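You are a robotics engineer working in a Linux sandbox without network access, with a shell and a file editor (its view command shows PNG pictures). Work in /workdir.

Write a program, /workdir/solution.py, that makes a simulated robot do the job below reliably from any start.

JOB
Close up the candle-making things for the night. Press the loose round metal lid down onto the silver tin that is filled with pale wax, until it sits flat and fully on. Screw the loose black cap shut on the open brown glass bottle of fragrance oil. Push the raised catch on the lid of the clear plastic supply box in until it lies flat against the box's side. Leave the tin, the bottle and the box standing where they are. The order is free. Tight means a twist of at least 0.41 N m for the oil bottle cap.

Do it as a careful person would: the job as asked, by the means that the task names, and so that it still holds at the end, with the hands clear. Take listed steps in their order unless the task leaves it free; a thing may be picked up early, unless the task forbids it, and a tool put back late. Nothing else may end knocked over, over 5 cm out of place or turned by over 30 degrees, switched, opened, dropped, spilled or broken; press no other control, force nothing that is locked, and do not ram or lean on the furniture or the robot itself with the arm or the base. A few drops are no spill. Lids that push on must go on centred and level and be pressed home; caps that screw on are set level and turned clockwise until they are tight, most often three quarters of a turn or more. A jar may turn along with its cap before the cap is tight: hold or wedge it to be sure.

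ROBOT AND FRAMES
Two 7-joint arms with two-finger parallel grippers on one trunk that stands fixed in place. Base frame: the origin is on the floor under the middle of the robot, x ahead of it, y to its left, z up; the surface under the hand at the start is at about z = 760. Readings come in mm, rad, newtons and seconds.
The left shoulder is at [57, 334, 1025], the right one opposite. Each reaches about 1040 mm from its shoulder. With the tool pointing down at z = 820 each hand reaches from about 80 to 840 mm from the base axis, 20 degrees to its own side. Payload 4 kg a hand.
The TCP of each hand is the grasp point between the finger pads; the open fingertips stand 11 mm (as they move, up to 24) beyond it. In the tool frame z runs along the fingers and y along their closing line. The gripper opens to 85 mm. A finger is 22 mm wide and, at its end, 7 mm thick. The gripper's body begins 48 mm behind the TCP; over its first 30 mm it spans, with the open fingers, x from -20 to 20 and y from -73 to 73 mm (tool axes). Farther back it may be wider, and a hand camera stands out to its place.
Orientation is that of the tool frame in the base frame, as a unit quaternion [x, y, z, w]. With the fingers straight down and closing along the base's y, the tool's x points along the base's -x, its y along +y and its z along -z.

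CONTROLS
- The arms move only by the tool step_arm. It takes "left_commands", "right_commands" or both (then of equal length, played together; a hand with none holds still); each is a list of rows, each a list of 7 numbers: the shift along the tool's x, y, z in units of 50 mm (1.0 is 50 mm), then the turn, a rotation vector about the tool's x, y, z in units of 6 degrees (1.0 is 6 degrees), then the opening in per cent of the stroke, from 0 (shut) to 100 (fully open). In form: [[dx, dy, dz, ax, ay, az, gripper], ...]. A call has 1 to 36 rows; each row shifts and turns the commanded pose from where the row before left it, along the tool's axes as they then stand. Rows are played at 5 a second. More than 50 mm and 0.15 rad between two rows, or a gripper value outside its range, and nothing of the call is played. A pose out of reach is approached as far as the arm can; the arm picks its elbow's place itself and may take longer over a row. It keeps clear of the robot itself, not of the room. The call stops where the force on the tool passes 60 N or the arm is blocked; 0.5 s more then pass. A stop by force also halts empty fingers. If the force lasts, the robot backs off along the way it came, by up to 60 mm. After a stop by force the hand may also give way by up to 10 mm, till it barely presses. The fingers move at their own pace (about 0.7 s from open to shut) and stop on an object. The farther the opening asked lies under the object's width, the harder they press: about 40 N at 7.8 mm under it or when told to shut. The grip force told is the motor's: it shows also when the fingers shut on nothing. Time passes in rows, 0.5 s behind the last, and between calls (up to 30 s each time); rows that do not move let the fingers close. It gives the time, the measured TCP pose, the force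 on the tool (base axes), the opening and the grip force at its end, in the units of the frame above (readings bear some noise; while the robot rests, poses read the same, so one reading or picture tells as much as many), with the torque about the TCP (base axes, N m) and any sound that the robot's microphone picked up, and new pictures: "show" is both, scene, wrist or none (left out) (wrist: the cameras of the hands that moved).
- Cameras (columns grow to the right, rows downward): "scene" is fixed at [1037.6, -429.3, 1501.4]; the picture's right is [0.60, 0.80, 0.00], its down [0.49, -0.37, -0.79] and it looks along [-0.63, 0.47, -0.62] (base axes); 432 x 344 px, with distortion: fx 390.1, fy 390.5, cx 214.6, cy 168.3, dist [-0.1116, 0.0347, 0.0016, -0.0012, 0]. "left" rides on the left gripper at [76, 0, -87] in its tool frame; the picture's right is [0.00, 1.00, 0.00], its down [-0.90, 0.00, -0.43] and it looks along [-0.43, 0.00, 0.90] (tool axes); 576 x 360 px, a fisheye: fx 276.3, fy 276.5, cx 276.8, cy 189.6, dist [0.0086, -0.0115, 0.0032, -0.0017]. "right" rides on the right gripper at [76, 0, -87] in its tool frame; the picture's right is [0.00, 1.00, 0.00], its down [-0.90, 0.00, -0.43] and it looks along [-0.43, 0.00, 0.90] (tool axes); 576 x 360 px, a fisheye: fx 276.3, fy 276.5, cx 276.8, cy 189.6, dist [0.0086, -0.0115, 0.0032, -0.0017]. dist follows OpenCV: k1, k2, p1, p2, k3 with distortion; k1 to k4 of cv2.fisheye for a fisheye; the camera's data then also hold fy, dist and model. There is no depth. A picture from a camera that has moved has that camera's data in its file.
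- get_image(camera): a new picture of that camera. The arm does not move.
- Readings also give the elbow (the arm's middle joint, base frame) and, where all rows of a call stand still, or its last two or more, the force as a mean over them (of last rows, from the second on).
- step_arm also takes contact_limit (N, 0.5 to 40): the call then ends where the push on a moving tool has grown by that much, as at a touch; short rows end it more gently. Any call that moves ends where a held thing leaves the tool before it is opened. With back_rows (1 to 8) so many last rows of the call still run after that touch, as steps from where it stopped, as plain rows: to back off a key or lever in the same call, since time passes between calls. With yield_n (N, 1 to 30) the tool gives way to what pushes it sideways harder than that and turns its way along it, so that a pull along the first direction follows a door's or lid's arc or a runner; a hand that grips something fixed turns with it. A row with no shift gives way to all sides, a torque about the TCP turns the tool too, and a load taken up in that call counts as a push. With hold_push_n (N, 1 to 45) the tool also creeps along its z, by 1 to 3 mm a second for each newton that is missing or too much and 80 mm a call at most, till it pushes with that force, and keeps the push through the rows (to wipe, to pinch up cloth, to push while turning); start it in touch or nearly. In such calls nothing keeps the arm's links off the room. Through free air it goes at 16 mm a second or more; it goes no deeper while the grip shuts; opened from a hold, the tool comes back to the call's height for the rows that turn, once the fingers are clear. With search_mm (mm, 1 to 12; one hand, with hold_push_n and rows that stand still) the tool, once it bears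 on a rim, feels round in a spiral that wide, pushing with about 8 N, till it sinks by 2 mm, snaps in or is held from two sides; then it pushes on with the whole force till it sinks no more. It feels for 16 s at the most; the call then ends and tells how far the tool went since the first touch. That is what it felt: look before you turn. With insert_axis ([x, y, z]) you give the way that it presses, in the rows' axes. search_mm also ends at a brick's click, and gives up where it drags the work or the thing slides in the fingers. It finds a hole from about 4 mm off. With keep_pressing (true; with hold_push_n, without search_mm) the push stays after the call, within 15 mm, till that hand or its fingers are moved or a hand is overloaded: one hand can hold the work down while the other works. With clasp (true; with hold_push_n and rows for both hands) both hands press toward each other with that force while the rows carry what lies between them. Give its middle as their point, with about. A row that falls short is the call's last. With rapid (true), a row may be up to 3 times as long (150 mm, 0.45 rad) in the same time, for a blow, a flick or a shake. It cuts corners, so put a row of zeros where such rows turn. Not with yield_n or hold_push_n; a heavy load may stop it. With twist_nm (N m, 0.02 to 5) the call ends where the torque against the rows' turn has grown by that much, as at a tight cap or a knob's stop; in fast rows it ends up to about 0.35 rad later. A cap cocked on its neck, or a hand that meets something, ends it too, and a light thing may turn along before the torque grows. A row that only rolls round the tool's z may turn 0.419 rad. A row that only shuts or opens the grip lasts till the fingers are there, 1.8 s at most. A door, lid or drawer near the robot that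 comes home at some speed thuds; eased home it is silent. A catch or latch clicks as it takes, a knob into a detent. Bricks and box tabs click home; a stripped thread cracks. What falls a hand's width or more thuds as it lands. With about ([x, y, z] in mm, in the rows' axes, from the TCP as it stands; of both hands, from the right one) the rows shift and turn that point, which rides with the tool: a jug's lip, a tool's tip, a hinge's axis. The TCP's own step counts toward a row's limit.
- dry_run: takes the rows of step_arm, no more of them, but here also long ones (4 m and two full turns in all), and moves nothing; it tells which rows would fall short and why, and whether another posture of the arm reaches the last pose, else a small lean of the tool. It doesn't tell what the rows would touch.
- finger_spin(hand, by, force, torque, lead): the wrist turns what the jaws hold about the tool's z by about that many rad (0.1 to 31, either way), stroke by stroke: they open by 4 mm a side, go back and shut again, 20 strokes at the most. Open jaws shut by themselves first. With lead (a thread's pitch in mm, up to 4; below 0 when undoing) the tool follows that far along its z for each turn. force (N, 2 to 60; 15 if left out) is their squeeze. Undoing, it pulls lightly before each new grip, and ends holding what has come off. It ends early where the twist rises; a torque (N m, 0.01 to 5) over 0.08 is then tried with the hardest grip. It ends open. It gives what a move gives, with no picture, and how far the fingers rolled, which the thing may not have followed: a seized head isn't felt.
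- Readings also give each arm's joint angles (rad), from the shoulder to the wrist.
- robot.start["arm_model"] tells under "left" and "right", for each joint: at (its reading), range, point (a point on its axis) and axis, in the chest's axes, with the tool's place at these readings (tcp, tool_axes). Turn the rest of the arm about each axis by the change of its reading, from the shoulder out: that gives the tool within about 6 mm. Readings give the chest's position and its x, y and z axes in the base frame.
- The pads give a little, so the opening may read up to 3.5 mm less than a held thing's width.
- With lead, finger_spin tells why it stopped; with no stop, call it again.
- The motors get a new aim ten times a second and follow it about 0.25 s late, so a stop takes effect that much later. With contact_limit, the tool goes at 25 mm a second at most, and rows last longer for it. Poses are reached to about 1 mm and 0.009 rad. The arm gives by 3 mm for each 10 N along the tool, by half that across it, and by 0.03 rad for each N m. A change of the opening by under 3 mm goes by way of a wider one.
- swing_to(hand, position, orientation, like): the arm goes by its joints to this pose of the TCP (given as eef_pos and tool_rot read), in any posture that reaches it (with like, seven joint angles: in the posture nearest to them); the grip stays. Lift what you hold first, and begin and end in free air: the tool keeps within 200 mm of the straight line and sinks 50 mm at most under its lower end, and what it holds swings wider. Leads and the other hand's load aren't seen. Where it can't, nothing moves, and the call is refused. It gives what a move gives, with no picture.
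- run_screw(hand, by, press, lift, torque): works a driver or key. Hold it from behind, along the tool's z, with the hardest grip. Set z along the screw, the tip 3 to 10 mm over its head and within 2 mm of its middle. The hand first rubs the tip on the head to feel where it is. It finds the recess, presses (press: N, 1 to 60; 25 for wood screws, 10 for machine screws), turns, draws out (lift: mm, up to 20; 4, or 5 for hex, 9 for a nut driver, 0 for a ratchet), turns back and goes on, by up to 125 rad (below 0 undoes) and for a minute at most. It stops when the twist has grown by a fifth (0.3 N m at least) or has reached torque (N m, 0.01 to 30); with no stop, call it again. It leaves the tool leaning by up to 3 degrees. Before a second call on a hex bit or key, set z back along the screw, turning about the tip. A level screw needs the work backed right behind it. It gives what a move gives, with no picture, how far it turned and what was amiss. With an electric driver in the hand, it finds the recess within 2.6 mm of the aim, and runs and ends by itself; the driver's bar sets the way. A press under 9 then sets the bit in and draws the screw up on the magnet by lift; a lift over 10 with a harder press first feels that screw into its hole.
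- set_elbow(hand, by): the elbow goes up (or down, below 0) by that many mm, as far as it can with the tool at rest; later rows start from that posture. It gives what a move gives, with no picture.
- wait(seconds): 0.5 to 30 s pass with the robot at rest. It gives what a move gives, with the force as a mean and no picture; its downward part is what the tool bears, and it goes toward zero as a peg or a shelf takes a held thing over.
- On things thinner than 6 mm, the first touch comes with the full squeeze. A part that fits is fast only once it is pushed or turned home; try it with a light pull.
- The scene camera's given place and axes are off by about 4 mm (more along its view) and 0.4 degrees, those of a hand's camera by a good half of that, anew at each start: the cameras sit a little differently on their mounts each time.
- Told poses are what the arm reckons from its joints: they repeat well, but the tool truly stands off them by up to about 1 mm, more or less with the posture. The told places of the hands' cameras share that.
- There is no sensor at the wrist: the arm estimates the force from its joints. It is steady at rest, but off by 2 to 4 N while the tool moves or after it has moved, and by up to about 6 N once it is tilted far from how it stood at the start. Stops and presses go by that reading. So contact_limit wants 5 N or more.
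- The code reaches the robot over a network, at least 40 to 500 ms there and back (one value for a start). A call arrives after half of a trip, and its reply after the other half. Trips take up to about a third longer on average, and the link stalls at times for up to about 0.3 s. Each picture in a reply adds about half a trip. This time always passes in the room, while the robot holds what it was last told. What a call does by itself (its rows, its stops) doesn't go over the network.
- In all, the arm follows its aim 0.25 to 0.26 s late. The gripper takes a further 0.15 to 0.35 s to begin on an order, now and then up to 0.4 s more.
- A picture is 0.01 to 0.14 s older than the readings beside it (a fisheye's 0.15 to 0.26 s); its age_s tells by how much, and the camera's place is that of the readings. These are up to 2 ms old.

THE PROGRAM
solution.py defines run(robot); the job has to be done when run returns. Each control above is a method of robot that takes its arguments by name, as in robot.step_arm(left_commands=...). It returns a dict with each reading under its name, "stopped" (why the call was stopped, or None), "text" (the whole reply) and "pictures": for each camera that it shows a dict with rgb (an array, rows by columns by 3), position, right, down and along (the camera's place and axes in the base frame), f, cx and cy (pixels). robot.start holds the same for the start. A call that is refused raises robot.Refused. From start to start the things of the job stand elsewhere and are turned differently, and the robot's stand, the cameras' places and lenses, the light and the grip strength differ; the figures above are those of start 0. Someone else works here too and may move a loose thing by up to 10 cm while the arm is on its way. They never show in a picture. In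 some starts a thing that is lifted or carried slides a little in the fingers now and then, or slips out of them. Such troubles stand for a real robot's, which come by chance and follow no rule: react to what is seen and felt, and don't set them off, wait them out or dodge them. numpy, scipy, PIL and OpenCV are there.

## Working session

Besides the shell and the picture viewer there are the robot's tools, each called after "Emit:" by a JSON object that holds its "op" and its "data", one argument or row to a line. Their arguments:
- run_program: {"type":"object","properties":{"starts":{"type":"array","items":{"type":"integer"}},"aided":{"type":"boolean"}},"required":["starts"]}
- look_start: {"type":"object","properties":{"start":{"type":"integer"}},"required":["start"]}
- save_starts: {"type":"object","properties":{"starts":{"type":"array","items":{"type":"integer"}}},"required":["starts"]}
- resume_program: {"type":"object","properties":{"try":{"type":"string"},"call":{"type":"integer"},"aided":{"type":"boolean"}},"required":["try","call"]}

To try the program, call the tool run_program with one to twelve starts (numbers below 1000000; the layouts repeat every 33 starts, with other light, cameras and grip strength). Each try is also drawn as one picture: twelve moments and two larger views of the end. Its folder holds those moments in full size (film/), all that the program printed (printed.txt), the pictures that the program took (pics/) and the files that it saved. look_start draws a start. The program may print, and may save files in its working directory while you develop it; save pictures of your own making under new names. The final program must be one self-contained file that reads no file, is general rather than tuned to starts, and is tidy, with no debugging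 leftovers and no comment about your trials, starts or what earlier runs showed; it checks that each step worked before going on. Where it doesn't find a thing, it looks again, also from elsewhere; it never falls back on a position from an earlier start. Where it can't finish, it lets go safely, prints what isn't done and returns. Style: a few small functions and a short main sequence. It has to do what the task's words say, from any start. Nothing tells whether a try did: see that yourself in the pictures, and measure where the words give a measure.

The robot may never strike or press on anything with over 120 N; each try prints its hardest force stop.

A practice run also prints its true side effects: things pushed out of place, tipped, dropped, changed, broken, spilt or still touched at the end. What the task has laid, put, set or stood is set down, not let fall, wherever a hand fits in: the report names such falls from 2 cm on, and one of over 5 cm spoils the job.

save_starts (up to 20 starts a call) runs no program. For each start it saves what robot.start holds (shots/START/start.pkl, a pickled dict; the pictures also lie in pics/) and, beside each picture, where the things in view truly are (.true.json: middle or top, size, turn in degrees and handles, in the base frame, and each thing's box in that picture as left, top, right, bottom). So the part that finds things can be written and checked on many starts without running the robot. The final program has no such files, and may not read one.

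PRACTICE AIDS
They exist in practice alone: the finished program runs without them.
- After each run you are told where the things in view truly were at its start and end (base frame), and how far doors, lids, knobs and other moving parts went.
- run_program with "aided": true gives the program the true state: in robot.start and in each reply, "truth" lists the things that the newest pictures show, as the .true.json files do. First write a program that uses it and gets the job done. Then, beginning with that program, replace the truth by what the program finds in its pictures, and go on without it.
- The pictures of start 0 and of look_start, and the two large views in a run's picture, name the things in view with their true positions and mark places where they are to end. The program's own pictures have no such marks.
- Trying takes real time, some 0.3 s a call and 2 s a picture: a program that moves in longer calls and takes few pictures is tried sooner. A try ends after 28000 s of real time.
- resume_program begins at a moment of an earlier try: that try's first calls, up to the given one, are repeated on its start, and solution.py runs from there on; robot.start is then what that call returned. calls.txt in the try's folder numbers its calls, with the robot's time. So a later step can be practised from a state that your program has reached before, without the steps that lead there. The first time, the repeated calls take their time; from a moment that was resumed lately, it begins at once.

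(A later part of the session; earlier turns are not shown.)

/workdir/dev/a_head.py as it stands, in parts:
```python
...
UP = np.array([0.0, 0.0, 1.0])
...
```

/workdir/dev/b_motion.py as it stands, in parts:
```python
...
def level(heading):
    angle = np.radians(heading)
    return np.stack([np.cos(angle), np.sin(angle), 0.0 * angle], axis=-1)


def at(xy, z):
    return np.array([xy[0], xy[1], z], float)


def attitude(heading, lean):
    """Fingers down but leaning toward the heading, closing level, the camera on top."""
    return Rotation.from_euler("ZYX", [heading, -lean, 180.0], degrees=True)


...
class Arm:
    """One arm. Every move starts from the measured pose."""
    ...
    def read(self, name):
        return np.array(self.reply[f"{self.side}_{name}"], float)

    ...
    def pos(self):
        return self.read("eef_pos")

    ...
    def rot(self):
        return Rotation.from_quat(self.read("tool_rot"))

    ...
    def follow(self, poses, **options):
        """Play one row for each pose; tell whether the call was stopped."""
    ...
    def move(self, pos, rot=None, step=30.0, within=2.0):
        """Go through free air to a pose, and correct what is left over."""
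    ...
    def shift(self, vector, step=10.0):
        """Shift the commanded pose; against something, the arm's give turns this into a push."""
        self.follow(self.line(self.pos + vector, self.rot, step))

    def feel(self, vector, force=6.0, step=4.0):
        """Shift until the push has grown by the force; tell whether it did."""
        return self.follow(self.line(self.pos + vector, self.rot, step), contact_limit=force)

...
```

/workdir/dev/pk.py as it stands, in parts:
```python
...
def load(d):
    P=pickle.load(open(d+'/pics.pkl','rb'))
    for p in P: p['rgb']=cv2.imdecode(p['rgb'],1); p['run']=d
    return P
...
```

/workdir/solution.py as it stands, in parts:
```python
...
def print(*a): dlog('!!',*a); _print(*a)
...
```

```bash
cd /workdir; for r in 004_start3 005_start3 006_start7 007_start7 008_start7 009_start7 010_start11; do echo "== $r"; cut -c1-220 runs/$r/printed.txt | head -24; done; sed -n 20,36p runs/020_start3/calls.txt | cut -c1-150
```

```text
== 004_start3
['lavender tin candle', 'fragrance oil bottle', 'supply box catch', 'dye bottle cap', 'dye bottle', 'tin lid', 'supply box lid', 'dye bottle cap', 'dye bottle cap', 'dye bottle', 'long tealight wick', 'oil bottle cap', '
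go left [580. 200. 832.] err [-0.4  0.4 -0.7] ang [ 0.    0.23 -0.23] F [2.3, -1.2, 1.4] T [0.19, 0.38, 0.13] open 85.1 0.1 t 1.8
go left [540. 200. 822.] err [ 0.2 -1.1  1.5] ang [-0.21 -0.17  0.29] F [-0.6, -2.8, 1.4] T [0.36, -0.03, 0.18] open 85.1 0.1 t 4.8
go left [580. 200. 922.] err [-0.1  0.1 -0.9] ang [0.   0.   0.23] F [2.2, -2.0, 2.4] T [0.32, 0.34, 0.01] open 85.1 0.1 t 8.3
go left [712.  35. 904.] err [-2.7  0.6 -1.7] ang [ 0.11 -0.46 -0.11] F [1.7, -1.9, 1.3] T [0.17, 0.37, -0.04] open 85.1 0.0 t 10.6
go left [712.  35. 854.] err [ 1.8 -0.7  1.8] ang [0.   0.34 0.  ] F [3.0, -1.1, 1.7] T [0.08, 0.53, 0.03] open 85.1 0.0 t 11.6
go left [580.  30. 922.] err [ 0.3 -1.1 -1.6] ang [ 0.    0.   -0.11] F [2.6, -1.8, 1.4] T [0.17, 0.46, -0.02] open 85.1 0.1 t 14.3
go left [580.  30. 822.] err [ 0.3  1.1 27.5] ang [ 0.08  0.08 24.5 ] F [0.2, -2.0, 0.4] T [0.35, 0.04, -0.01] open 85.1 0.1 t 18.4
go left [580.  30. 922.] err [ -0.3   2.2 -71.2] ang [ 0.08  0.08 24.5 ] F [0.5, -1.3, -0.4] T [0.2, 0.01, -0.03] open 85.1 0.1 t 19.4
go left [ 500  350 1000] err [-0.8  0.1  0.1] ang [-0.11  0.23 -0.23] F [0.6, -3.6, 0.8] T [0.6, 0.13, -0.05] open 85.1 0.0 t 22.1
go right [588. -75. 940.] err [-0.2 -1.3 -0.1] ang [ 0.   -0.11  0.  ] F [1.5, -0.6, 0.5] T [0.08, 0.26, -0.15] open 85.1 0.3 t 25.1
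go right [588. -75. 870.] err [0.  0.9 0.3] ang [ 0.   -0.11  0.  ] F [0.6, 0.2, 1.5] T [-0.15, -0.04, -0.17] open 85.1 0.1 t 26.9
go right [ 598. -220.  913.] err [-0.2  0.   0.4] ang [0.34 0.11 0.11] F [0.7, 2.0, -0.6] T [-0.33, 0.14, -0.07] open 85.1 0.1 t 28.4
go right [ 598. -220.  863.] err [0.3 0.4 0.1] ang [-0.34  0.23  0.11] F [0.4, -0.4, 1.1] T [0.04, 0.1, -0.27] open 85.1 0.0 t 29.5
go right [ 548. -220.  833.] err [ 0.  -0.3 -0.4] ang [-0.02 -0.18 -0.26] F [-2.2, 2.9, -0.7] T [-0.44, -0.36, -0.34] open 85.1 0.1 t 32.5
go right [ 558. -220.  913.] err [ 0.  -1.3 -1.2] ang [ 0.   -0.34  0.11] F [1.4, -0.1, 0.2] T [0.03, 0.22, -0.09] open 85.1 0.0 t 36.2
go right [ 558. -220.  863.] err [-0.8 -0.1 10.5] ang [ -0.06   0.25 -16.91] F [0.3, -0.2, 0.0] T [0.14, 0.06, 0.1] open 85.1 0.0 t 39.6
time: 39.6
left_eef_pos: [499.6, 349.8, 999.7]
left_tool_rot: [0.002, 1.0, -0.001, -0.002]
left_ft_force: [-0.1, -2.1, 0.9]
left_torque: [0.41, -0.01, -0.05]
left_opening: 85.1
left_grasp_force: 0.0
== 005_start3
   >> left joints allow a turn about the tool's z of: [0.873, -6.283]
go l [580.2 200.2 831.9] err [ 0.2  0.2 -0.1] [ 0.   0.2 -0.2] F [2.4, -1.2, 1.0] T [0.21, 0.4, 0.13] op 85.1 0.1 t 1.8
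   >> left joints allow a turn about the tool's z of: [0.873, -6.283]
still l [579.7 200.2 831.8] err [-0.3  0.2 -0.2] [ 0.   0.1 -0.2] F [0.7, -0.4, 1.2] T [0.19, 0.22, 0.09] op 85.1 0.1 t 2.8
   >> left joints allow a turn about the tool's z of: [0.873, -6.283]
still l [579.7 200.2 831.8] err [-0.3  0.2 -0.2] [ 0.   0.1 -0.2] F [0.9, -0.6, 1.3] T [0.2, 0.22, 0.04] op 85.1 0.1 t 3.8
   >> left joints allow a turn about the tool's z of: [0.698, -6.283]
go l [579.  300.  794.8] err [-1.   0.  -0.2] [-0.2  0.1 -0.2] F [1.8, -3.2, 0.4] T [0.54, 0.19, -0.01] op 85.1 0.1 t 5.0
   >> left joints allow a turn about the tool's z of: [0.698, -6.283]
still l [579.2 299.9 795.3] err [-0.8 -0.1  0.3] [ 0.   0.1 -0.2] F [1.9, -3.3, 1.7] T [0.55, 0.23, -0.05] op 85.1 0.2 t 6.2
   >> left joints allow a turn about the tool's z of: [0.698, -6.283]
   >> stopped in row 10 (left hand): the force on the tool changed by as much as was asked; the commanded pose now lies on the row's line, as far along as the tool got
go l [579.2 299.5 770.5] err [0. 0. 0.] [0. 0. 0.] F [-0.3, -2.6, 2.6] T [0.41, 0.04, -0.04] op 85.1 0.6 t 9.2
   >> left joints allow a turn about the tool's z of: [0.698, -6.283]
still l [579.6 299.6 770.5] err [0.4 0.1 0. ] [0. 0. 0.] F [0.4, -2.8, 1.3] T [0.35, 0.06, 0.03] op 85.1 0.1 t 10.2
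   >> left joints allow a turn about the tool's z of: [0.698, -6.283]
go l [580.3 301.  795.4] err [0.3 1.  0.4] [-0.  -0.1  0. ] F [1.1, -2.3, 0.6] T [0.13, 0.26, -0.14] op 85.1 0.0 t 11.1
   >> left joints allow a turn about the tool's z of: [0.698, -6.283]
go l [580.3 300.8 795.2] err [0.3 0.8 0.2] [-0.  -0.1  0. ] F [1.5, -1.7, 0.7] T [0.09, 0.27, -0.11] op 70.4 0.0 t 12.3
   >> left joints allow a turn about the tool's z of: [0.698, -6.283]
still l [580.3 300.8 795.2] err [0.3 0.8 0.2] [-0.  -0.1  0. ] F [1.9, -1.7, 0.9] T [0.04, 0.34, -0.09] op 70.4 0.0 t 13.5
   >> left joints allow a turn about the tool's z of: [0.698, -6.283]
   >> stopped in row 9 (left hand): the force on the tool changed by as much as was asked; the commanded pose now lies on the row's line, as far along as the tool got
go l [580.3 300.4 775.9] err [0. 0. 0.] [0. 0. 0.] F [0.0, -1.9, 1.1] T [0.26, 0.09, 0.13] op 70.4 0.4 t 15.9
== 006_start7
G [-2.45214969e+00 -2.86241133e-14  2.12608820e+01]
swing r [675.2  27.8 936.5] err [ 0.4  0.2 -0.1] [-0.2 -0.   0. ] F [0.5, -1.0, 3.2] T [0.22, 0.08, 0.13] op 85.0 0.1 t 9.4
[0.337, 0.836, -0.457, 1.089, 0.496, 0.929, -0.384]
go r [674.7  28.2 828.1] err [-0.1  0.6  1.5] [-0.1  0.   0.2] F [1.7, -0.5, -0.4] T [0.12, 0.21, -0.04] op 47.2 0.0 t 11.0
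      truth {'name': 'oil bottle cap', 'centre': [680.0, 30.0, 766.0], 'yaw': -90.0, 'tilt': 0, 'foot_top_z': [760.0, 772.0]}
go r [674.8  27.5 786.2] err [-0.  -0.1 -0.4] [-0.2  0.1  0. ] F [0.9, -0.3, 1.7] T [0.11, 0.1, -0.04] op 47.2 0.0 t 13.5
still r [675.   27.5 786.9] err [ 0.2 -0.1  0.3] [-0.1  0.1  0.1] F [0.1, 0.0, 0.5] T [0.17, -0.07, -0.07] op 29.6 38.7 t 15.6
      truth {'name': 'fragrance oil bottle', 'centre': [782.0, 15.0, 800.0], 'yaw': -152.0, 'tilt': 0, 'foot_top_z': [760.0, 840.0]}
      truth {'name': 'oil bottle cap', 'centre': [680.0, 30.0, 766.0], 'yaw': -90.0, 'tilt': 0, 'foot_top_z': [760.0, 773.0]}
go r [674.9  27.8 917.3] err [0.1 0.2 0.7] [-0.1  0.1  0.1] F [0.1, -0.5, 0.5] T [0.15, -0.11, -0.05] op 29.6 39.0 t 18.2
      truth {'name': 'fragrance oil bottle', 'centre': [782.0, 15.0, 800.0], 'yaw': -152.0, 'tilt': 0, 'foot_top_z': [760.0, 840.0]}
      truth {'name': 'oil bottle cap', 'centre': [680.0, 30.0, 896.0], 'yaw': -90.0, 'tilt': 0, 'foot_top_z': [890.0, 903.0]}
go r [675.3 -71.5 936.1] err [ 0.5  0.9 -0.5] [-0.2 -0.   0. ] F [0.8, -0.5, 0.7] T [0.12, -0.03, -0.1] op 29.6 38.6 t 21.2
swing l [647.6  77.8 911.7] err [-0.2  0.2 -0. ] [-0.   0.2  0.1] F [-3.8, 1.4, -2.1] T [0.02, -0.47, -0.21] op 85.0 0.1 t 30.8
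[-0.007, 0.984, -0.527, 2.206, 0.028, -1.304, 0.44]
      truth {'name': 'fragrance oil bottle', 'centre': [782.0, 15.0, 800.0], 'yaw': -152.0, 'tilt': 0, 'foot_top_z': [760.0, 840.0]}
      truth {'name': 'oil bottle cap', 'centre': [681.0, -69.0, 916.0], 'yaw': -90.0, 'tilt': 0, 'foot_top_z': [909.0, 922.0]}
      truth {'name': 'fragrance oil bottle', 'centre': [782.0, 15.0, 800.0], 'yaw': -152.0, 'tilt': 0, 'foot_top_z': [760.0, 840.0]}
      truth {'name': 'oil bottle cap', 'centre': [681.0, -69.0, 916.0], 'yaw': -90.0, 'tilt': 0, 'foot_top_z': [909.0, 922.0]}
      truth {'name': 'fragrance oil bottle', 'centre': [782.0, 15.0, 800.0], 'yaw': -152.0, 'tilt': 0, 'foot_top_z': [760.0, 840.0]}
      truth {'name': 'oil bottle cap', 'centre': [681.0, -69.0, 916.0], 'yaw': -90.0, 'tilt': 0, 'foot_top_z': [909.0, 922.0]}
go l [711.2  47.8 809.6] err [ 0.1 -0.3 -0. ] [-0.  -0.2  0.2] F [-4.6, -1.4, -1.2] T [0.04, -0.35, 0.3] op 64.4 0.1 t 34.8
      truth {'name': 'fragrance oil bottle', 'centre': [782.0, 15.0, 800.0], 'yaw': -152.0, 'tilt': 0, 'foot_top_z': [760.0, 840.0]}
      truth {'name': 'oil bottle cap', 'centre': [681.0, -69.0, 916.0], 'yaw': -90.0, 'tilt': 0, 'foot_top_z': [909.0, 922.0]}
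== 007_start7
arc 25 10 head 10.3 cap [782.5  15.6 839.9] F [-1.2, -1.8, 7.7] Tz -0.07 L 0.5 [-6.5, -1.5, 1.9] op 29.6
arc 10 -5 head -4.5 cap [782.8  15.9 840. ] F [-1.3, -0.7, 8.7] Tz -0.15 L 0.1 [-2.6, -0.8, 0.7] op 29.6
      truth {'name': 'fragrance oil bottle', 'centre': [783.0, 15.0, 800.0], 'yaw': -152.0, 'tilt': 0, 'foot_top_z': [760.0, 840.0]}
      truth {'name': 'oil bottle cap', 'centre': [783.0, 15.0, 840.0], 'yaw': -120.0, 'tilt': 0, 'foot_top_z': [833.0, 846.0]}
still r [777.7  16.6 861.4] err [0.9 1.1 7.8] [0.1 0.2 0.1] F [-0.3, -1.2, 0.0] T [0.28, -0.14, -0.07] op 42.9 0.0 t 72.4
arc -5 55 head 54.7 cap [782.8  14.9 838.5] F [0.3, -0.7, 1.2] Tz -0.01 L -0.05 [-6.1, 1.2, 2.6] op 42.9
still r [779.2  10.6 858.6] err [-0.   0.3 -0. ] [-0.2 -0.1 -0.1] F [1.1, -1.5, 2.7] T [0.05, 0.14, 0.04] op 29.6 38.4 t 78.0
arc 55 35 head 34.5 cap [782.3  15.3 837.7] F [-1.2, -1.7, 6.4] Tz 0.03 L 0.18 [-5.2, 0.0, 0.9] op 29.6
arc 35 15 head 15.4 cap [782.3  15.5 837.6] F [-2.2, -1.6, 5.7] Tz 0.02 L 0.21 [-4.8, -0.7, 0.6] op 29.6
arc 15 -5 head -4.1 cap [782.3  15.8 837.6] F [-0.6, -0.7, 4.3] Tz 0.02 L 0.19 [-3.3, -1.2, 0.8] op 29.6
      truth {'name': 'fragrance oil bottle', 'centre': [783.0, 15.0, 800.0], 'yaw': -152.0, 'tilt': 0, 'foot_top_z': [760.0, 840.0]}
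      truth {'name': 'oil bottle cap', 'centre': [783.0, 15.0, 839.0], 'yaw': -180.0, 'tilt': 0, 'foot_top_z': [833.0, 845.0]}
still r [776.6  15.1 854.3] err [-0.2 -0.4  0.7] [ 0.1  0.1 -0.1] F [0.8, 2.0, -1.2] T [-0.13, -0.09, -0.23] op 42.5 0.0 t 85.9
arc -5 55 head 55.5 cap [782.2  15.2 837.6] F [3.1, 0.6, -0.2] Tz 0.0 L 0.24 [-4.0, -0.8, 1.7] op 42.5
still r [779.    9.8 859. ] err [-0.2 -0.5  0.4] [0.1 0.1 0.1] F [0.4, 1.5, -0.8] T [-0.15, -0.12, -0.21] op 29.2 38.9 t 91.0
arc 55 35 head 34.9 cap [781.8  15.1 838.2] F [0.1, -2.0, 5.9] Tz -0.01 L 0.33 [-4.4, -0.5, 3.4] op 29.2
arc 35 15 head 15.5 cap [781.8  15.5 837.9] F [1.2, -0.5, 4.9] Tz 0.09 L 0.15 [-3.8, 0.0, 2.1] op 29.2
arc 15 -5 head -4.9 cap [781.6  16.1 837.9] F [-0.3, 0.2, 5.0] Tz 0.07 L 0.33 [-4.7, -1.0, 3.3] op 29.2
      truth {'name': 'fragrance oil bottle', 'centre': [783.0, 15.0, 800.0], 'yaw': -152.0, 'tilt': 0, 'foot_top_z': [760.0, 840.0]}
      truth {'name': 'oil bottle cap', 'centre': [783.0, 15.0, 839.0], 'yaw': 120.0, 'tilt': 0, 'foot_top_z': [832.0, 845.0]}
still r [775.7  16.4 858.6] err [-1.1  0.9  5. ] [ 0.2 -0.3 -0.1] F [1.7, -0.8, 0.4] T [0.16, 0.27, 0.08] op 42.5 0.0 t 99.2
arc -5 55 head 54.0 cap [781.2  13.8 837.8] F [-0.2, -0.6, 0.6] Tz -0.06 L 0.21 [-4.2, -0.8, 2.0] op 42.5
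still r [778.    9.4 858.6] err [-1.2 -0.9 -0. ] [-0.2 -0.2  0.2] F [1.2, -1.4, -0.1] T [0.13, -0.01, -0.05] op 29.6 38.3 t 105.0
arc 55 35 head 34.6 cap [781.5  14.7 837.7] F [-0.4, -2.9, 5.0] Tz 0.1 L 0.25 [-3.6, -0.2, 3.0] op 29.6
== 008_start7
arc -5 -4.1 [782.7  15.8 839.8] Fz 8.7 Tz -0.19 0.34 
still r [776.5  16.5 860.7] err [-0.3  1.   7.1] [ 0.3 -0.  -0.2] F [0.3, -0.7, 0.0] T [0.14, -0.11, -0.22] op 42.9 0.1 t 69.9
arc 55 54.9 [782.2  15.1 837.8] Fz 0.8 Tz 0.05 0.06 
still r [779.4  10.5 859.1] err [0.2 0.2 0.5] [-0.1 -0.  -0.1] F [0.8, -1.7, 0.1] T [0.16, 0.06, -0.02] op 29.6 38.3 t 75.5
arc -5 -4.5 [782.3  15.5 837.8] Fz 3.7 Tz -0.03 0.41 
still r [776.4  15.9 858.5] err [-0.4  0.4  4.9] [ 0.1 -0.4  0.1] F [0.1, -0.7, -0.5] T [0.19, -0.01, -0.03] op 42.5 0.0 t 81.1
arc 55 55.0 [781.4  15.1 838.2] Fz 2.1 Tz 0.09 0.2 
still r [778.2   9.9 859.1] err [-1.  -0.4  0.5] [-0.1 -0.2  0.1] F [3.2, -0.1, 0.3] T [-0.08, 0.18, 0.04] op 29.2 38.7 t 86.7
arc -5 -4.3 [781.6  16.  837.9] Fz 3.9 Tz -0.09 0.5 
still r [775.6  16.5 858.5] err [-1.2  1.   4.9] [ 0.1 -0.   0.1] F [-0.4, -1.3, -0.1] T [0.35, -0.34, -0.07] op 42.5 0.2 t 92.0
arc 55 54.4 [781.7  15.  837.6] Fz 1.2 Tz -0.01 0.3 
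still r [778.2   9.3 858.5] err [-1.  -1.  -0.1] [-0.2 -0.2 -0.2] F [1.3, -0.9, 0.7] T [0.01, 0.2, 0.06] op 29.6 38.6 t 97.6
arc -5 -4.2 [781.1  16.  837.5] Fz 3.7 Tz 0.08 0.17 
still r [775.3  16.5 858.2] err [-1.5  1.   4.6] [ 0.1 -0.2  0.3] F [0.0, -1.5, -0.5] T [0.32, -0.15, 0.05] op 42.9 0.1 t 103.1
arc 55 55.6 [781.   14.7 838.5] Fz 0.0 Tz 0.03 0.24 
still r [778.    9.2 858.6] err [-1.2 -1.1 -0. ] [-0.1  0.1 -0. ] F [1.5, -1.1, 0.9] T [-0.07, 0.0, 0.05] op 29.6 39.0 t 108.5
arc -5 -4.1 [780.2  16.1 837.5] Fz 4.9 Tz -0.01 0.16 
still r [774.9  14.6 853.6] err [-1.9 -0.9 -0. ] [ 0.1 -0.2 -0.1] F [-0.3, 0.0, 0.3] T [0.12, -0.11, -0.16] op 42.5 0.1 t 113.6
arc 55 55.1 [781.3  12.7 838.1] Fz -0.2 Tz -0.01 0.23 
still r [777.7   8.4 858.7] err [-1.5 -1.9  0.1] [ 0.2  0.  -0.1] F [2.9, -1.5, 1.2] T [0.1, 0.28, 0.1] op 29.2 38.6 t 119.3
arc 15 15.1 [780.2  15.2 837.7] Fz 5.4 Tz -0.01 0.21 
still r [774.7  13.7 858.2] err [-2.3  0.2  4.6] [ 0.2 -0.3 -0.1] F [0.5, -0.7, 0.7] T [0.17, 0.01, -0.07] op 42.5 0.0 t 123.8
arc 55 55.0 [780.3  13.2 838.2] Fz 0.1 Tz -0.04 0.07 
still r [777.4   8.3 859. ] err [-1.8 -2.   0.4] [-0.1 -0.2  0.2] F [0.4, -0.5, 0.1] T [-0.04, -0.21, -0.24] op 29.6 39.0 t 128.8
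== 009_start7
still r [774.7  13.9 858. ] err [-0.   0.2  4.4] [ 0.2 -0.3 -0.1] F [0.5, -0.7, 0.7] T [0.17, 0.01, -0.07] op 42.5 0.0 t 123.8
arc 45 43.9 [783.1  13.8 836.8] Fz 0.5 3.5 Tz -0.11 0.02 39.8 
still r [778.2  10.7 858.3] err [-0.8 -0.8  0.7] [-0.  -0.1  0.3] F [-0.8, 1.2, -0.4] T [0.12, 0.12, -0.07] op 29.6 38.8 t 127.8
TEST 0
arc 25 25.2 [783.4  15.8 837.4] Fz 15.0 0.0 Tz 0.0 0.15 39.8 rel 93.0 bot -152.0 [784.0, 16.0] 0
arc 20 20.7 [783.5  15.8 837.3] Fz 12.2 1.2 Tz 0.04 0.27 39.8 rel 88.0 bot -152.0 [784.0, 16.0] 0
arc 15 16.2 [783.6  15.9 837.3] Fz 13.1 -0.5 Tz 0.14 0.14 39.8 rel 84.0 bot -153.0 [784.0, 16.0] 0
arc 10 10.9 [783.7  16.2 837.1] Fz 13.4 -0.4 Tz 0.15 -0.21 39.8 rel 80.0 bot -153.0 [785.0, 16.0] 0
arc 5 7.0 [783.7  16.4 837.1] Fz 12.9 0.4 Tz 0.37 -0.21 39.8 rel 75.0 bot -153.0 [785.0, 16.0] 0
arc 0 1.8 [784.5  16.  837.4] Fz 11.7 0.9 Tz 0.26 -0.18 39.8 rel 73.0 bot -153.0 [785.0, 16.0] 0
arc -5 -2.8 [784.6  16.3 837. ] Fz 13.1 0.0 Tz 0.51 -0.32 39.8 rel 71.0 bot -154.0 [785.0, 16.0] 0
arc -10 -8.2 [785.4  16.5 836.9] Fz 12.0 1.4 Tz 0.44 -0.03 39.8 rel 71.0 bot -158.0 [785.0, 16.0] 0
arc -15 -13.7 [785.7  16.2 836.9] Fz 10.2 1.0 Tz 0.18 0.3 38.6 rel 71.0 bot -164.0 [786.0, 15.0] 0
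arc 45 44.3 [785.5  15.6 837.3] Fz 13.2 0.6 Tz -0.16 0.32 38.6 rel 130.0 bot -164.0 [785.0, 15.0] 0
TEST 1
go l [774.2  19.5 795.7] err [0.7 0.3 5.6] [ 0.1 -0.3  0.2] F [-5.5, 1.4, 7.1] T [0.08, -0.31, 0.2] op 38.6 35.0 t 150.9
arc 25 24.8 [784.6  14.1 837.2] Fz -0.3 7.4 Tz -0.01 0.39 38.2 rel 111.0 bot -165.0 [784.0, 14.0] 0
arc 20 19.9 [784.5  13.8 837.2] Fz 0.2 7.7 Tz -0.12 0.3 38.2 rel 106.0 bot -165.0 [784.0, 13.0] 0
arc 15 15.0 [784.4  13.6 837.2] Fz 0.8 8.0 Tz -0.03 0.34 38.2 rel 101.0 bot -165.0 [784.0, 13.0] 0
arc 10 10.6 [784.5  13.5 837.1] Fz 1.6 7.5 Tz -0.01 0.23 38.2 rel 97.0 bot -165.0 [784.0, 13.0] 0
arc 5 5.2 [784.3  13.5 837.3] Fz 1.7 8.4 Tz -0.07 0.36 38.2 rel 91.0 bot -165.0 [784.0, 13.0] 0
arc 0 0.7 [784.2  13.3 837.3] Fz 1.6 6.7 Tz 0.08 0.48 38.2 rel 87.0 bot -165.0 [784.0, 13.0] 0
arc -5 -4.5 [783.8  13.2 837.2] Fz 1.5 6.9 Tz 0.24 -0.11 37.8 rel 84.0 bot -167.0 [784.0, 13.0] 0
arc -10 -9.8 [783.7  13.4 837. ] Fz 3.7 8.0 Tz 0.5 -0.09 37.8 rel 80.0 bot -168.0 [783.0, 13.0] 0
== 010_start11
swing r [ 678.5 -269.9  962.3] err [ 0.1  0.1 -0.4] [-0.2  0.1 -0.1] F [0.2, -0.4, 0.0] T [-0.03, 0.1, 0.12] op 85.0 0.0 t 9.3
[-0.131, 0.709, -0.471, 1.199, 0.389, 1.107, -0.353]
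go r [ 677.8 -269.8  902.5] err [-0.6  0.2 -0.2] [-0.2  0.1 -0. ] F [1.0, -0.1, -0.7] T [-0.09, 0.2, 0.14] op 85.0 0.0 t 10.5
      truth {'name': 'supply box catch', 'centre': [698.0, -270.0, 813.0], 'handles': [[690.0, -270.0, 813.0]], 'pivot': [706.0, -270.0, 812.0], 'now': 80.0}
go r [ 665.6 -269.8  852.7] err [-0.4  0.2  0.7] [ 0.2  0.2 -0.2] F [0.7, -0.3, -0.2] T [0.07, 0.1, 0.18] op 85.0 0.1 t 12.3
      truth {'name': 'supply box catch', 'centre': [698.0, -270.0, 813.0], 'handles': [[690.0, -270.0, 813.0]], 'pivot': [706.0, -270.0, 812.0], 'now': 80.0}
go r [ 678.7 -270.1  902.3] err [ 0.3 -0.1 -0.4] [ 0.2 -0.1  0. ] F [0.4, -0.7, -0.8] T [-0.03, -0.02, 0.07] op 5.1 2.4 t 14.1
swing l [ 703.7 -143.8  984.4] err [ 0.   0.1 -0.2] [-0.1 -0.1 -0. ] F [1.5, 2.1, 0.0] T [0.04, 0.15, -0.28] op 85.0 0.0 t 22.3
[0.45, 0.792, -0.293, 1.199, 0.244, 0.393, -0.028]
go l [ 763.5 -204.2  903.9] err [-0.2 -0.3 -0.7] [ 0.2 -0.1 -0.2] F [1.7, 2.6, -0.5] T [-0.21, 0.24, -0.29] op 0.0 25.9 t 24.2
      truth {'name': 'supply box catch', 'centre': [698.0, -270.0, 813.0], 'handles': [[690.0, -270.0, 813.0]], 'pivot': [706.0, -270.0, 812.0], 'now': 80.0}
go l [ 765.3 -204.6  869.6] err [ 1.6 -0.7  5. ] [-0.  -0.4 -0.2] F [3.0, 1.6, -0.7] T [-0.11, 0.17, -0.35] op 0.0 25.0 t 25.7
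   >> stopped in row 5 (left hand): the force on the tool changed by as much as was asked; the commanded pose now lies on the row's line, as far along as the tool got
go l [ 763.3 -204.2  859.8] err [0. 0. 0.] [0. 0. 0.] F [0.7, 1.6, 0.6] T [0.03, -0.1, -0.16] op 0.0 23.7 t 27.6
go l [ 764.3 -204.8  859.4] err [ 1.  -0.6  9.6] [-0.4 -0.1  0. ] F [-0.9, 2.3, 8.0] T [0.07, -0.05, -0.22] op 0.0 23.6 t 28.6
      truth {'name': 'supply box catch', 'centre': [698.0, -270.0, 813.0], 'handles': [[691.0, -270.0, 813.0]], 'pivot': [706.0, -270.0, 812.0], 'now': 80.0}
go r [ 678.5 -269.9  845.5] err [0.1 0.1 0.8] [ 0.1 -0.1  0. ] F [1.1, -0.3, 0.3] T [-0.04, 0.18, 0.02] op 0.0 24.2 t 30.4
go r [ 678.5 -269.9  836.8] err [0.1 0.1 0.1] [ 0.  -0.2 -0. ] F [0.8, -0.3, 1.2] T [-0.03, 0.2, 0.09] op 0.0 24.4 t 31.4
      truth {'name': 'supply box catch', 'centre': [698.0, -270.0, 813.0], 'handles': [[691.0, -270.0, 813.0]], 'pivot': [707.0, -270.0, 812.0], 'now': 80.0}
go r [ 678.6 -270.   829.9] err [0.2 0.  1.2] [ 0.  -0.2 -0. ] F [1.0, -0.6, 2.3] T [-0.03, 0.23, 0.05] op 0.0 23.4 t 32.9
      truth {'name': 'supply box catch', 'centre': [699.0, -270.0, 809.0], 'handles': [[692.0, -270.0, 805.0]], 'pivot': [707.0, -270.0, 812.0], 'now': 53.3}
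go r [ 678.1 -269.9  822.7] err [-0.3  0.1  1. ] [ 0.  -0.2 -0. ] F [1.1, -0.7, 1.3] T [0.02, 0.23, 0.06] op 0.0 24.2 t 34.4
      truth {'name': 'supply box catch', 'centre': [700.0, -270.0, 806.0], 'handles': [[695.0, -270.0, 801.0]], 'pivot': [707.0, -270.0, 812.0], 'now': 33.6}
go r [ 679.7 -270.1  822.6] err [-0.7 -0.1  0.9] [ 0.1 -0.   0. ] F [-0.5, -1.0, 1.3] T [0.02, 0.08, 0.08] op 0.0 24.1 t 35.8
20 44.9 s step_arm
21 46.9 s step_arm
22 48.8 s step_arm
23 48.9 s get_image
24 50.4 s step_arm
25 52.1 s step_arm
26 52.2 s get_image
27 53.6 s step_arm
28 54.6 s step_arm
29 57.6 s step_arm
30 57.7 s get_image
31 59.2 s step_arm
32 60.6 s step_arm
33 61.9 s step_arm
34 62.0 s get_image
35 64.7 s step_arm
36 65.7 s step_arm
```

```bash
cd /workdir; cat > dev/x_common.py <<'E'

def tr(robot, side='left'):
    T={t['name']:t for t in robot.get_image(camera=side)['truth']}
    return T
def show(robot, arm, msg):
    T=tr(robot); l,c=T.get('tin lid'),T.get('lavender tin candle')
    ex=[x[:150] for x in arm.reply['text'].split('\n') if x.strip() and not x.startswith(('stops so far','taken','time:','left_','right_','chest','left joints','right joints','truth','pictures')) and 'changed by as much' not in x]
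    print(msg, 'lid',l and l['centre'],l and l['tilt'],'tin',c and c['centre'],c and c['tilt'],'tcp',arm.pos.round(1),'F',arm.read('ft_force').round().tolist(),ex)
    return T
E
cat > dev/x1.py <<'E'
def run(robot):
    arm=Arm(robot,'left'); arm.asked_opening=0.0
    T=show(robot,arm,'start')
    lid,tin=np.array(T['tin lid']['centre']),np.array(T['lavender tin candle']['centre'])
    on=arm.pos+at(tin,810)-lid+[2,-2,0]
    arm.move(on+6*UP,within=1.0)
    arm.feel(-12*UP,5.0,1.5); show(robot,arm,'touch')
    arm.follow([(arm.pos,arm.rot)]*3,hold_push_n=18,search_mm=5,insert_axis=arm.rot.inv().apply(-UP).tolist()); show(robot,arm,'search')
E
cat dev/a_head.py dev/b_motion.py dev/x_common.py dev/x1.py > solution.py
```

```text
(no output)
```

Emit:
{"op": "resume_program", "data": {
  "try": "020_start3",
  "call": 25,
  "aided": true
}}

```text
start 3: the program ran to its end; ended at 74 s after 6 calls; force stops 0; side effects: frosted candle/cap is still touched; picture: runs/021_start3/film.png
truly, at the start (base frame, mm): lavender tin candle middle [712.0, 35.0, 782.0], turned 123.0 degrees; fragrance oil bottle middle [588.0, -75.0, 800.0], turned -108.0 degrees; supply box catch middle [598.0, -220.0, 813.0], turned to 80.0 degrees (shut 0.0, open 80.0); dye bottle cap middle [639.0, -289.0, 805.0], turned -176.0 degrees; dye bottle middle [638.0, -272.0, 805.0], turned -176.0 degrees; tin lid middle [580.0, 200.0, 766.0], turned -90.0 degrees; supply box lid middle [669.0, -220.0, 829.0], turned to -0.0 degrees (shut 0.0, open 115.0); dye bottle cap middle [630.0, -294.0, 774.0], turned 3.0 degrees; dye bottle cap middle [637.0, -217.0, 805.0], turned -178.0 degrees; dye bottle middle [629.0, -277.0, 774.0], turned 3.0 degrees; long tealight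 wick middle [672.0, -260.0, 810.0], turned -90.0 degrees; oil bottle cap middle [580.0, 30.0, 766.0], turned -90.0 degrees; dye bottle cap middle [657.0, -298.0, 774.0], turned 2.0 degrees; dye bottle middle [637.0, -200.0, 805.0], turned -178.0 degrees; long tealight wick middle [700.0, -282.0, 810.0], turned -90.0 degrees; dye bottle middle [657.0, -281.0, 774.0], turned 2.0 degrees
truly, at the end (base frame, mm): lavender tin candle middle [710.0, 40.0, 782.0], turned 123.0 degrees; fragrance oil bottle middle [588.0, -75.0, 800.0], turned -108.0 degrees; supply box catch middle [598.0, -220.0, 813.0], turned to 80.0 degrees (shut 0.0, open 80.0); tin lid middle [720.0, 30.0, 810.0], turned -99.0 degrees; tabbed wick middle [786.0, 146.0, 790.0], turned -90.0 degrees; oil bottle cap middle [580.0, 30.0, 766.0], turned -90.0 degrees; tabbed wick middle [822.0, 171.0, 790.0], turned -90.0 degrees; beeswax lump middle [675.0, -151.0, 774.0], turned -90.0 degrees; long tealight wick middle [638.0, -148.0, 810.0], turned -90.0 degrees; wick centring bar middle [875.0, 140.0, 761.0], turned -85.0 degrees; dye bottle middle [637.0, -155.0, 774.0], turned 172.0 degrees; tabbed wick middle [795.0, 212.0, 790.0], turned -90.0 degrees; tabbed wick middle [832.0, 193.0, 790.0], turned -90.0 degrees; dye bottle middle [679.0, -181.0, 805.0], turned 12.0 degrees; dye bottle middle [709.0, -199.0, 805.0], turned 0.0 degrees; dye bottle cap middle [634.0, -172.0, 774.0], turned 172.0 degrees
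truly, parts that move: supply box catch turns from 0 (shut) to 80 (open) degrees: 80 at the start, 80 to 80 on the way, 80 at the end; supply box lid turns from 0 (shut) to 115 (open) degrees: -0 at the start, -0 to -0 on the way, -0 at the end
start lid [690.0, 44.0, 822.0] 2 tin [712.0, 35.0, 782.0] 0 tcp [687.9  43.9 839.7] F [2.0, -1.0, 1.0] []
touch lid [714.0, 33.0, 810.0] 2 tin [712.0, 35.0, 782.0] 0 tcp [712.1  33.  828. ] F [0.0, -1.0, 0.0] []
search lid [720.0, 30.0, 810.0] 2 tin [710.0, 40.0, 782.0] 0 tcp [717.   29.9 827.8] F [2.0, -1.0, 7.0] ['the left tool went since the first touch: [4.6, -2.8, -0.3]']
```

```bash
cd /workdir; cat > dev/x2.py <<'E'
def rock(arm, pivot, heading, angle, drift, count=8):
    poses=[]
    for part in np.arange(1,count+1)/count:
        turn=Rotation.from_rotvec(-level(heading+90)*angle*part,degrees=True)
        poses.append((pivot+turn.apply(arm.pos-pivot)+part*drift,turn*arm.rot))
    arm.follow(poses+poses[-1:])
def run(robot):
    arm=Arm(robot,'left'); arm.asked_opening=0.0
    z=arm.rot.apply([0,0,1]); heading=np.degrees(np.arctan2(z[1],z[0])); f,l=level(heading),level(heading+90)
    rot=attitude(heading,20)
    for ef,el in [(0,0),(0,3),(0,-3),(2.5,2),(-2.5,-2)]:
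        T=show(robot,arm,f'== {ef} {el}')
        lid,tin=np.array(T['tin lid']['centre']),np.array(T['lavender tin candle']['centre'])
        off=lid-6*UP-arm.pos
        on=at(tin,804)-off+ef*f+el*l
        arm.move(on+6*UP-7*f,rot,within=1.0)
        arm.feel(-14*UP,5.0,1.5); z0=arm.pos[2]; show(robot,arm,'touch')
        arm.move(arm.pos+3*UP,within=1.0)
        rock(arm,arm.pos+off,heading,12,0*UP); show(robot,arm,'tilted')
        edge=on+off+(z0-on[2]-3.7)*UP-(7+31.5)*f
        p0=arm.pos
        arm.shift(10*f,2.0); show(robot,arm,'hooked')
        rock(arm,edge+arm.pos-p0,heading,-12,2*f); show(robot,arm,f'level {z0-arm.pos[2]:.1f}')
        arm.move(arm.pos+20*UP,rot,step=4.0)
E
cat dev/a_head.py dev/b_motion.py dev/x_common.py dev/x2.py > solution.py
```

```text
(no output)
```

Emit:
{"op": "resume_program", "data": {
  "try": "020_start3",
  "call": 25,
  "aided": true
}}

```text
start 3: the program ran to its end; ended at 128 s after 65 calls; force stops 0; side effects: frosted candle/cap is still touched; picture: runs/022_start3/film.png
truly, at the start (base frame, mm): lavender tin candle middle [712.0, 35.0, 782.0], turned 123.0 degrees; fragrance oil bottle middle [588.0, -75.0, 800.0], turned -108.0 degrees; supply box catch middle [598.0, -220.0, 813.0], turned to 80.0 degrees (shut 0.0, open 80.0); dye bottle cap middle [639.0, -289.0, 805.0], turned -176.0 degrees; dye bottle middle [638.0, -272.0, 805.0], turned -176.0 degrees; tin lid middle [580.0, 200.0, 766.0], turned -90.0 degrees; supply box lid middle [669.0, -220.0, 829.0], turned to -0.0 degrees (shut 0.0, open 115.0); dye bottle cap middle [630.0, -294.0, 774.0], turned 3.0 degrees; dye bottle cap middle [637.0, -217.0, 805.0], turned -178.0 degrees; dye bottle middle [629.0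, -277.0, 774.0], turned 3.0 degrees; long tealight wick middle [672.0, -260.0, 810.0], turned -90.0 degrees; oil bottle cap middle [580.0, 30.0, 766.0], turned -90.0 degrees; dye bottle cap middle [657.0, -298.0, 774.0], turned 2.0 degrees; dye bottle middle [637.0, -200.0, 805.0], turned -178.0 degrees; long tealight wick middle [700.0, -282.0, 810.0], turned -90.0 degrees; dye bottle middle [657.0, -281.0, 774.0], turned 2.0 degrees
truly, at the end (base frame, mm): lavender tin candle middle [747.0, 21.0, 782.0], turned 123.0 degrees; fragrance oil bottle middle [588.0, -75.0, 800.0], turned -108.0 degrees; supply box catch middle [598.0, -220.0, 813.0], turned to 80.0 degrees (shut 0.0, open 80.0); tin lid middle [745.0, 22.0, 830.0], turned -99.0 degrees; tabbed wick middle [786.0, 146.0, 790.0], turned -90.0 degrees; oil bottle cap middle [580.0, 30.0, 766.0], turned -90.0 degrees; tabbed wick middle [822.0, 171.0, 790.0], turned -90.0 degrees; wick centring bar middle [875.0, 140.0, 761.0], turned -85.0 degrees; beeswax lump middle [675.0, -151.0, 774.0], turned -90.0 degrees; tabbed wick middle [832.0, 193.0, 790.0], turned -90.0 degrees; long tealight wick middle [638.0, -148.0, 810.0], turned -90.0 degrees; tabbed wick middle [795.0, 212.0, 790.0], turned -90.0 degrees; dye bottle middle [679.0, -181.0, 805.0], turned 12.0 degrees; dye bottle middle [637.0, -155.0, 774.0], turned 172.0 degrees; wick centring bar middle [905.0, 140.0, 761.0], turned -94.0 degrees; dye bottle middle [709.0, -199.0, 805.0], turned 0.0 degrees
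truly, parts that move: supply box catch turns from 0 (shut) to 80 (open) degrees: 80 at the start, 80 to 80 on the way, 80 at the end; supply box lid turns from 0 (shut) to 115 (open) degrees: -0 at the start, -0 to -0 on the way, -0 at the end
4.0, 39.0, 814.0] 12 tin [712.0, 35.0, 782.0] 0 tcp [698.4  40.4 831.2] F [0.0, -1.0, -1.0] []
hooked lid [714.0, 35.0, 813.0] 13 tin [716.0, 34.0, 782.0] 0 tcp [708.1  36.3 829.8] F [-1.0, -3.0, 1.0] []
level 0.1 lid [718.0, 33.0, 810.0] 1 tin [719.0, 33.0, 782.0] 0 tcp [715.5  33.2 828. ] F [-2.0, -2.0, 6.0] []
== 0 3 lid [718.0, 33.0, 830.0] 1 tin [719.0, 33.0, 782.0] 0 tcp [715.3  33.1 848.4] F [-1.0, -2.0, -1.0] []
touch lid [713.0, 38.0, 810.0] 0 tin [719.0, 33.0, 782.0] 0 tcp [710.7  38.4 827.8] F [1.0, -3.0, 0.0] []
tilted lid [712.0, 39.0, 811.0] 9 tin [719.0, 33.0, 782.0] 0 tcp [705.9  40.8 830.2] F [-0.0, -3.0, -1.0] []
hooked lid [721.0, 35.0, 810.0] 9 tin [724.0, 33.0, 782.0] 0 tcp [715.3  36.8 829.3] F [-0.0, -1.0, 1.0] []
level -1.3 lid [725.0, 33.0, 810.0] 4 tin [727.0, 32.0, 782.0] 0 tcp [723.3  33.7 829.1] F [-1.0, -2.0, 6.0] []
== 0 -3 lid [726.0, 34.0, 830.0] 3 tin [727.0, 32.0, 782.0] 0 tcp [723.3  33.6 849.4] F [0.0, -1.0, -1.0] []
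touch lid [719.0, 32.0, 811.0] 3 tin [727.0, 32.0, 782.0] 0 tcp [716.3  31.5 830.5] F [1.0, -1.0, 1.0] []
tilted lid [717.0, 32.0, 814.0] 15 tin [727.0, 32.0, 782.0] 0 tcp [711.3  33.9 833. ] F [-2.0, -2.0, -1.0] []
hooked lid [727.0, 28.0, 814.0] 15 tin [731.0, 28.0, 782.0] 0 tcp [720.6  29.6 833. ] F [-2.0, 0.0, 1.0] []
level 0.9 lid [731.0, 27.0, 810.0] 3 tin [732.0, 26.0, 782.0] 0 tcp [728.3  26.5 829.6] F [-1.0, -2.0, 4.0] []
== 2.5 2 lid [730.0, 27.0, 830.0] 3 tin [732.0, 26.0, 782.0] 0 tcp [728.2  26.6 849.8] F [0.0, -1.0, -0.0] []
touch lid [730.0, 29.0, 811.0] 4 tin [732.0, 25.0, 782.0] 0 tcp [726.9  29.3 830.6] F [0.0, -2.0, 2.0] []
tilted lid [728.0, 30.0, 814.0] 15 tin [732.0, 25.0, 782.0] 0 tcp [721.2  31.  833. ] F [-1.0, -3.0, -1.0] []
hooked lid [737.0, 26.0, 814.0] 15 tin [740.0, 24.0, 782.0] 0 tcp [731.   27.3 832.6] F [-0.0, -2.0, 2.0] []
level 1.0 lid [741.0, 24.0, 810.0] 4 tin [743.0, 24.0, 782.0] 0 tcp [738.7  24.3 829.6] F [-2.0, -0.0, 4.0] []
== -2.5 -2 lid [741.0, 24.0, 829.0] 3 tin [743.0, 24.0, 782.0] 0 tcp [739.   24.3 849. ] F [-1.0, -3.0, -0.0] []
touch lid [734.0, 26.0, 810.0] 5 tin [743.0, 24.0, 782.0] 0 tcp [731.6  26.3 829.1] F [-0.0, -0.0, 1.0] []
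tilted lid [732.0, 26.0, 813.0] 16 tin [743.0, 24.0, 782.0] 0 tcp [726.1  27.6 831.4] F [2.0, -3.0, -1.0] []
hooked lid [741.0, 23.0, 812.0] 16 tin [745.0, 21.0, 782.0] 0 tcp [735.1  24.4 830.8] F [-0.0, -2.0, -1.0] []
level -0.3 lid [746.0, 21.0, 810.0] 4 tin [747.0, 21.0, 782.0] 0 tcp [742.7  21.4 829.4] F [-0.0, -2.0, 5.0] []
```

```bash
cd /workdir; for r in 011_start0 012_start0 012_start1 013_start1 015_start5 016_start5; do echo "== $r"; cat runs/$r/printed.txt runs/$r/log.txt 2>/dev/null | grep -iE "sunk|height|snap|press|lid" | cut -c1-200 | head -16; done; grep -h -E "sunk|heights|snap" runs/014_start{7,8,9,6}/log.txt | grep -v "cap \[[0-9]*, -*[0-9]*, 84[0-9]" | cut -c1-120 | grep -vE "sunk -?[01]\." ; python3 - <<'E'
import json
for t in json.load(open('/workdir/shots/3/pics/000_left.true.json'))['things']+json.load(open('/workdir/shots/3/pics/000_scene.true.json'))['things']:
    if 'tin' in t['name']: print(t)
E
```

```text
== 011_start0
lid by left 20
[26] above [-0.1  1.   4.9] lid [673, 146, 815] y-93 t1; candle [673, 145, 782] y113 t0; cap [580, 30, 766] y-90 t0; bottle [741, -8, 800] y19 t0; catch [606, -220, 812] a80.0
[28] sunk -0.2 True [-0.1  1.   0.2] lid [673, 146, 810] y-93 t0; candle [673, 145, 782] y113 t0; cap [580, 30, 766] y-90 t0; bottle [741, -8, 800] y19 t0; catch [606, -220, 812] a80.0
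   >> [36] heard: snap
heights [-0.9 -0.1 -0.8 -0.7 -0.9]
[76] above [ 0.2 -0.1  5.4] lid [688, 141, 800] y-96 t0; candle [688, 141, 782] y113 t0; cap [741, -8, 851] y-86 t0; bottle [741, -8, 800] y19 t0; catch [606, -220, 812] a80.0
[78] sunk 6.0 True [ 0.1 -0.3 -6. ] lid [688, 141, 800] y-96 t0; candle [688, 141, 782] y113 t0; cap [741, -8, 840] y-86 t0; bottle [741, -8, 800] y19 t0; catch [606, -220, 812] a80.0
END lid [688, 141, 800] y-96 t0; candle [688, 141, 782] y113 t0; cap [747, 5, 841] y-87 t3; bottle [746, 3, 801] y18 t3; catch [606, -220, 812] a80.0 t 155.7
== 012_start0
survey lid [580, 200, 766] y-90 t0; candle [673, 145, 782] y113 t0; cap [580, 30, 766] y-90 t0; bottle [741, -8, 800] y19 t0; catch [606, -220, 812] a80.0
tin lid by left 20
[17] gripped [ 0.4 -0.6  0.3] lid [580, 199, 766] y-90 t0; candle [673, 145, 782] y113 t0; cap [580, 30, 766] y-90 t0; bottle [741, -8, 800] y19 t0; catch [606, -220, 812] a80.0
[25] above [-0.2 -0.4  5. ] lid [672, 145, 809] y-92 t1; candle [672, 145, 782] y116 t0; cap [580, 30, 766] y-90 t0; bottle [741, -8, 800] y19 t0; catch [606, -220, 812] a80.0
   >> [26] heard: snap
[27] sunk 5.8 True [ 0.5 -0.4 -5.8] lid [672, 145, 801] y-92 t0; candle [672, 145, 782] y116 t0; cap [580, 30, 766] y-90 t0; bottle [741, -8, 800] y19 t0; catch [606, -220, 812] a80.0
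[30] laid  lid [671, 145, 800] y-92 t0; candle [671, 145, 782] y116 t0; cap [580, 30, 766] y-90 t0; bottle [741, -8, 800] y19 t0; catch [606, -220, 812] a80.0
heights left 8 [-0.8 -0.9 -0.9 -0.8 -0.6]
lid [674, 144, 800] y-92 t0; candle [674, 144, 782] y116 t0; cap [580, 30, 766] y-90 t0; bottle [741, -8, 800] y19 t0; catch [606, -220, 812] a80.0
survey lid [674, 144, 800] y-92 t0; candle [674, 144, 782] y116 t0; cap [580, 30, 766] y-90 t0; bottle [741, -8, 800] y19 t0; catch [606, -220, 812] a80.0
[73] gripped [-0.2  0.2  0.3] lid [674, 144, 800] y-92 t0; candle [674, 144, 782] y116 t0; cap [580, 30, 766] y-90 t0; bottle [741, -8, 800] y19 t0; catch [606, -220, 812] a80.0
[80] above [0.1 0.5 5.2] lid [674, 144, 800] y-92 t0; candle [674, 144, 782] y116 t0; cap [741, -9, 851] y-86 t1; bottle [741, -8, 800] y19 t0; catch [606, -220, 812] a80.0
[82] sunk 5.8 True [-0.3 -0.6 -5.8] lid [674, 144, 800] y-92 t0; candle [674, 144, 782] y116 t0; cap [741, -10, 840] y-86 t0; bottle [741, -10, 800] y19 t0; catch [606, -220, 812] a80.0
[86] laid  lid [674, 144, 800] y-92 t0; candle [674, 144, 782] y116 t0; cap [740, -10, 840] y-86 t0; bottle [740, -10, 800] y19 t0; catch [606, -220, 812] a80.0
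[184] stroke w 29.7 f 39.9 idle -0.04 z -1.2 [-0.11, 0.11, 0.18, 0.27, 0.34, 0.54, 0.69, 0.79]  lid [674, 144, 800] y-92 t0; candle [674, 144, 782] y116 t0; cap [741, -10, 837] y-81 t0; bottle [741, -
survey lid [674, 144, 800] y-92 t0; candle [674, 144, 782] y116 t0; cap [740, -10, 837] y-78 t0; bottle [740, -10, 800] y20 t0; catch [606, -220, 812] a80.0
== 012_start1
survey lid [680, 200, 766] y-90 t0; candle [782, 227, 782] y-119 t0; cap [680, 30, 766] y-90 t0; bottle [737, 42, 800] y-115 t0; catch [706, -220, 812] a80.0
tin lid by left 20
[19] gripped [-0.6  0.   0.1] lid [680, 200, 766] y-89 t0; candle [782, 227, 782] y-119 t0; cap [680, 30, 766] y-90 t0; bottle [737, 42, 800] y-115 t0; catch [706, -220, 812] a80.0
[28] above [0.1 1.  6. ] lid [782, 229, 816] y-86 t0; candle [782, 227, 782] y-119 t0; cap [680, 30, 766] y-90 t0; bottle [737, 42, 800] y-115 t0; catch [706, -220, 812] a80.0
[30] sunk 1.5 True [ 1.   0.9 -1.5] lid [783, 229, 810] y-85 t3; candle [782, 227, 782] y-118 t0; cap [680, 30, 766] y-90 t0; bottle [737, 42, 800] y-115 t0; catch [706, -220, 812] a80.0
[38] above [ 0.2 -0.1  4.8] lid [782, 227, 815] y-85 t3; candle [781, 227, 782] y-118 t0; cap [680, 30, 766] y-90 t0; bottle [737, 42, 800] y-115 t0; catch [706, -220, 812] a80.0
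   >> [39] heard: snap
[40] sunk 10.3 True [  1.6   0.6 -10.3] lid [783, 227, 801] y-84 t2; candle [782, 227, 783] y-116 t2; cap [680, 30, 766] y-90 t0; bottle [737, 42, 800] y-115 t0; catch [706, -220, 812] a80.0
[43] laid  lid [781, 227, 800] y-84 t0; candle [781, 227, 782] y-116 t0; cap [680, 30, 766] y-90 t0; bottle [737, 42, 800] y-115 t0; catch [706, -220, 812] a80.0
heights left 14 [-2.1 -2.1 -1.9 -2.1 -2. ]
lid [784, 227, 800] y-84 t0; candle [784, 227, 782] y-116 t0; cap [680, 30, 766] y-90 t0; bottle [737, 42, 800] y-115 t0; catch [706, -220, 812] a80.0
survey lid [784, 227, 800] y-84 t0; candle [784, 227, 782] y-116 t0; cap [680, 30, 766] y-90 t0; bottle [737, 42, 800] y-115 t0; catch [706, -220, 812] a80.0
[86] gripped [0.4 0.6 0.7] lid [784, 227, 800] y-84 t0; candle [784, 227, 782] y-116 t0; cap [680, 30, 766] y-90 t0; bottle [737, 42, 800] y-115 t0; catch [706, -220, 812] a80.0
[92] above [ 0.1 -0.1  5.1] lid [784, 227, 800] y-84 t0; candle [784, 227, 782] y-116 t0; cap [739, 40, 850] y-103 t0; bottle [737, 42, 800] y-115 t0; catch [706, -220, 812] a80.0
[94] sunk -0.4 True [-0.1  0.   0.4] lid [784, 227, 800] y-84 t0; candle [784, 227, 782] y-116 t0; cap [740, 40, 846] y-103 t0; bottle [737, 42, 800] y-115 t0; catch [706, -220, 812] a80.0
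[100] above [0.2 0.3 5.4] lid [784, 227, 800] y-84 t0; candle [784, 227, 782] y-116 t0; cap [737, 43, 851] y-103 t0; bottle [737, 42, 800] y-115 t0; catch [706, -220, 812] a80.0
== 013_start1
== 015_start5
== 016_start5
   >> [26] heard: snap
[27] sunk 9.6 True [-0.1 -0.3 -9.6] lid [795, 134, 800] y-96 t0; candle [795, 134, 782] y-64 t0; cap [680, 80, 766] y-90
heights left 20 [-1.3 -1.1 -1.3 -1.2 -1.1]
{'name': 'lavender tin candle', 'centre': [712.0, 35.0, 782.0], 'size': [64.0, 64.0, 44.0], 'yaw': 123.0, 'tilt': 0, 'foot_top_z': [760.0, 804.0], 'box': [186, 229, 226, 280]}
{'name': 'tin lid', 'centre': [580.0, 200.0, 766.0], 'size': [71.0, 71.0, 12.0], 'yaw': -90.0, 'tilt': 0, 'foot_top_z': [760.0, 772.0], 'box': [291, 143, 342, 193]}
{'name': 'lavender tin candle', 'centre': [712.0, 35.0, 782.0], 'size': [64.0, 64.0, 44.0], 'yaw': 123.0, 'tilt': 0, 'foot_top_z': [760.0, 804.0], 'box': [278, 244, 312, 281]}
{'name': 'tin lid', 'centre': [580.0, 200.0, 766.0], 'size': [71.0, 71.0, 12.0], 'yaw': -90.0, 'tilt': 0, 'foot_top_z': [760.0, 772.0], 'box': [315, 185, 344, 210]}
```

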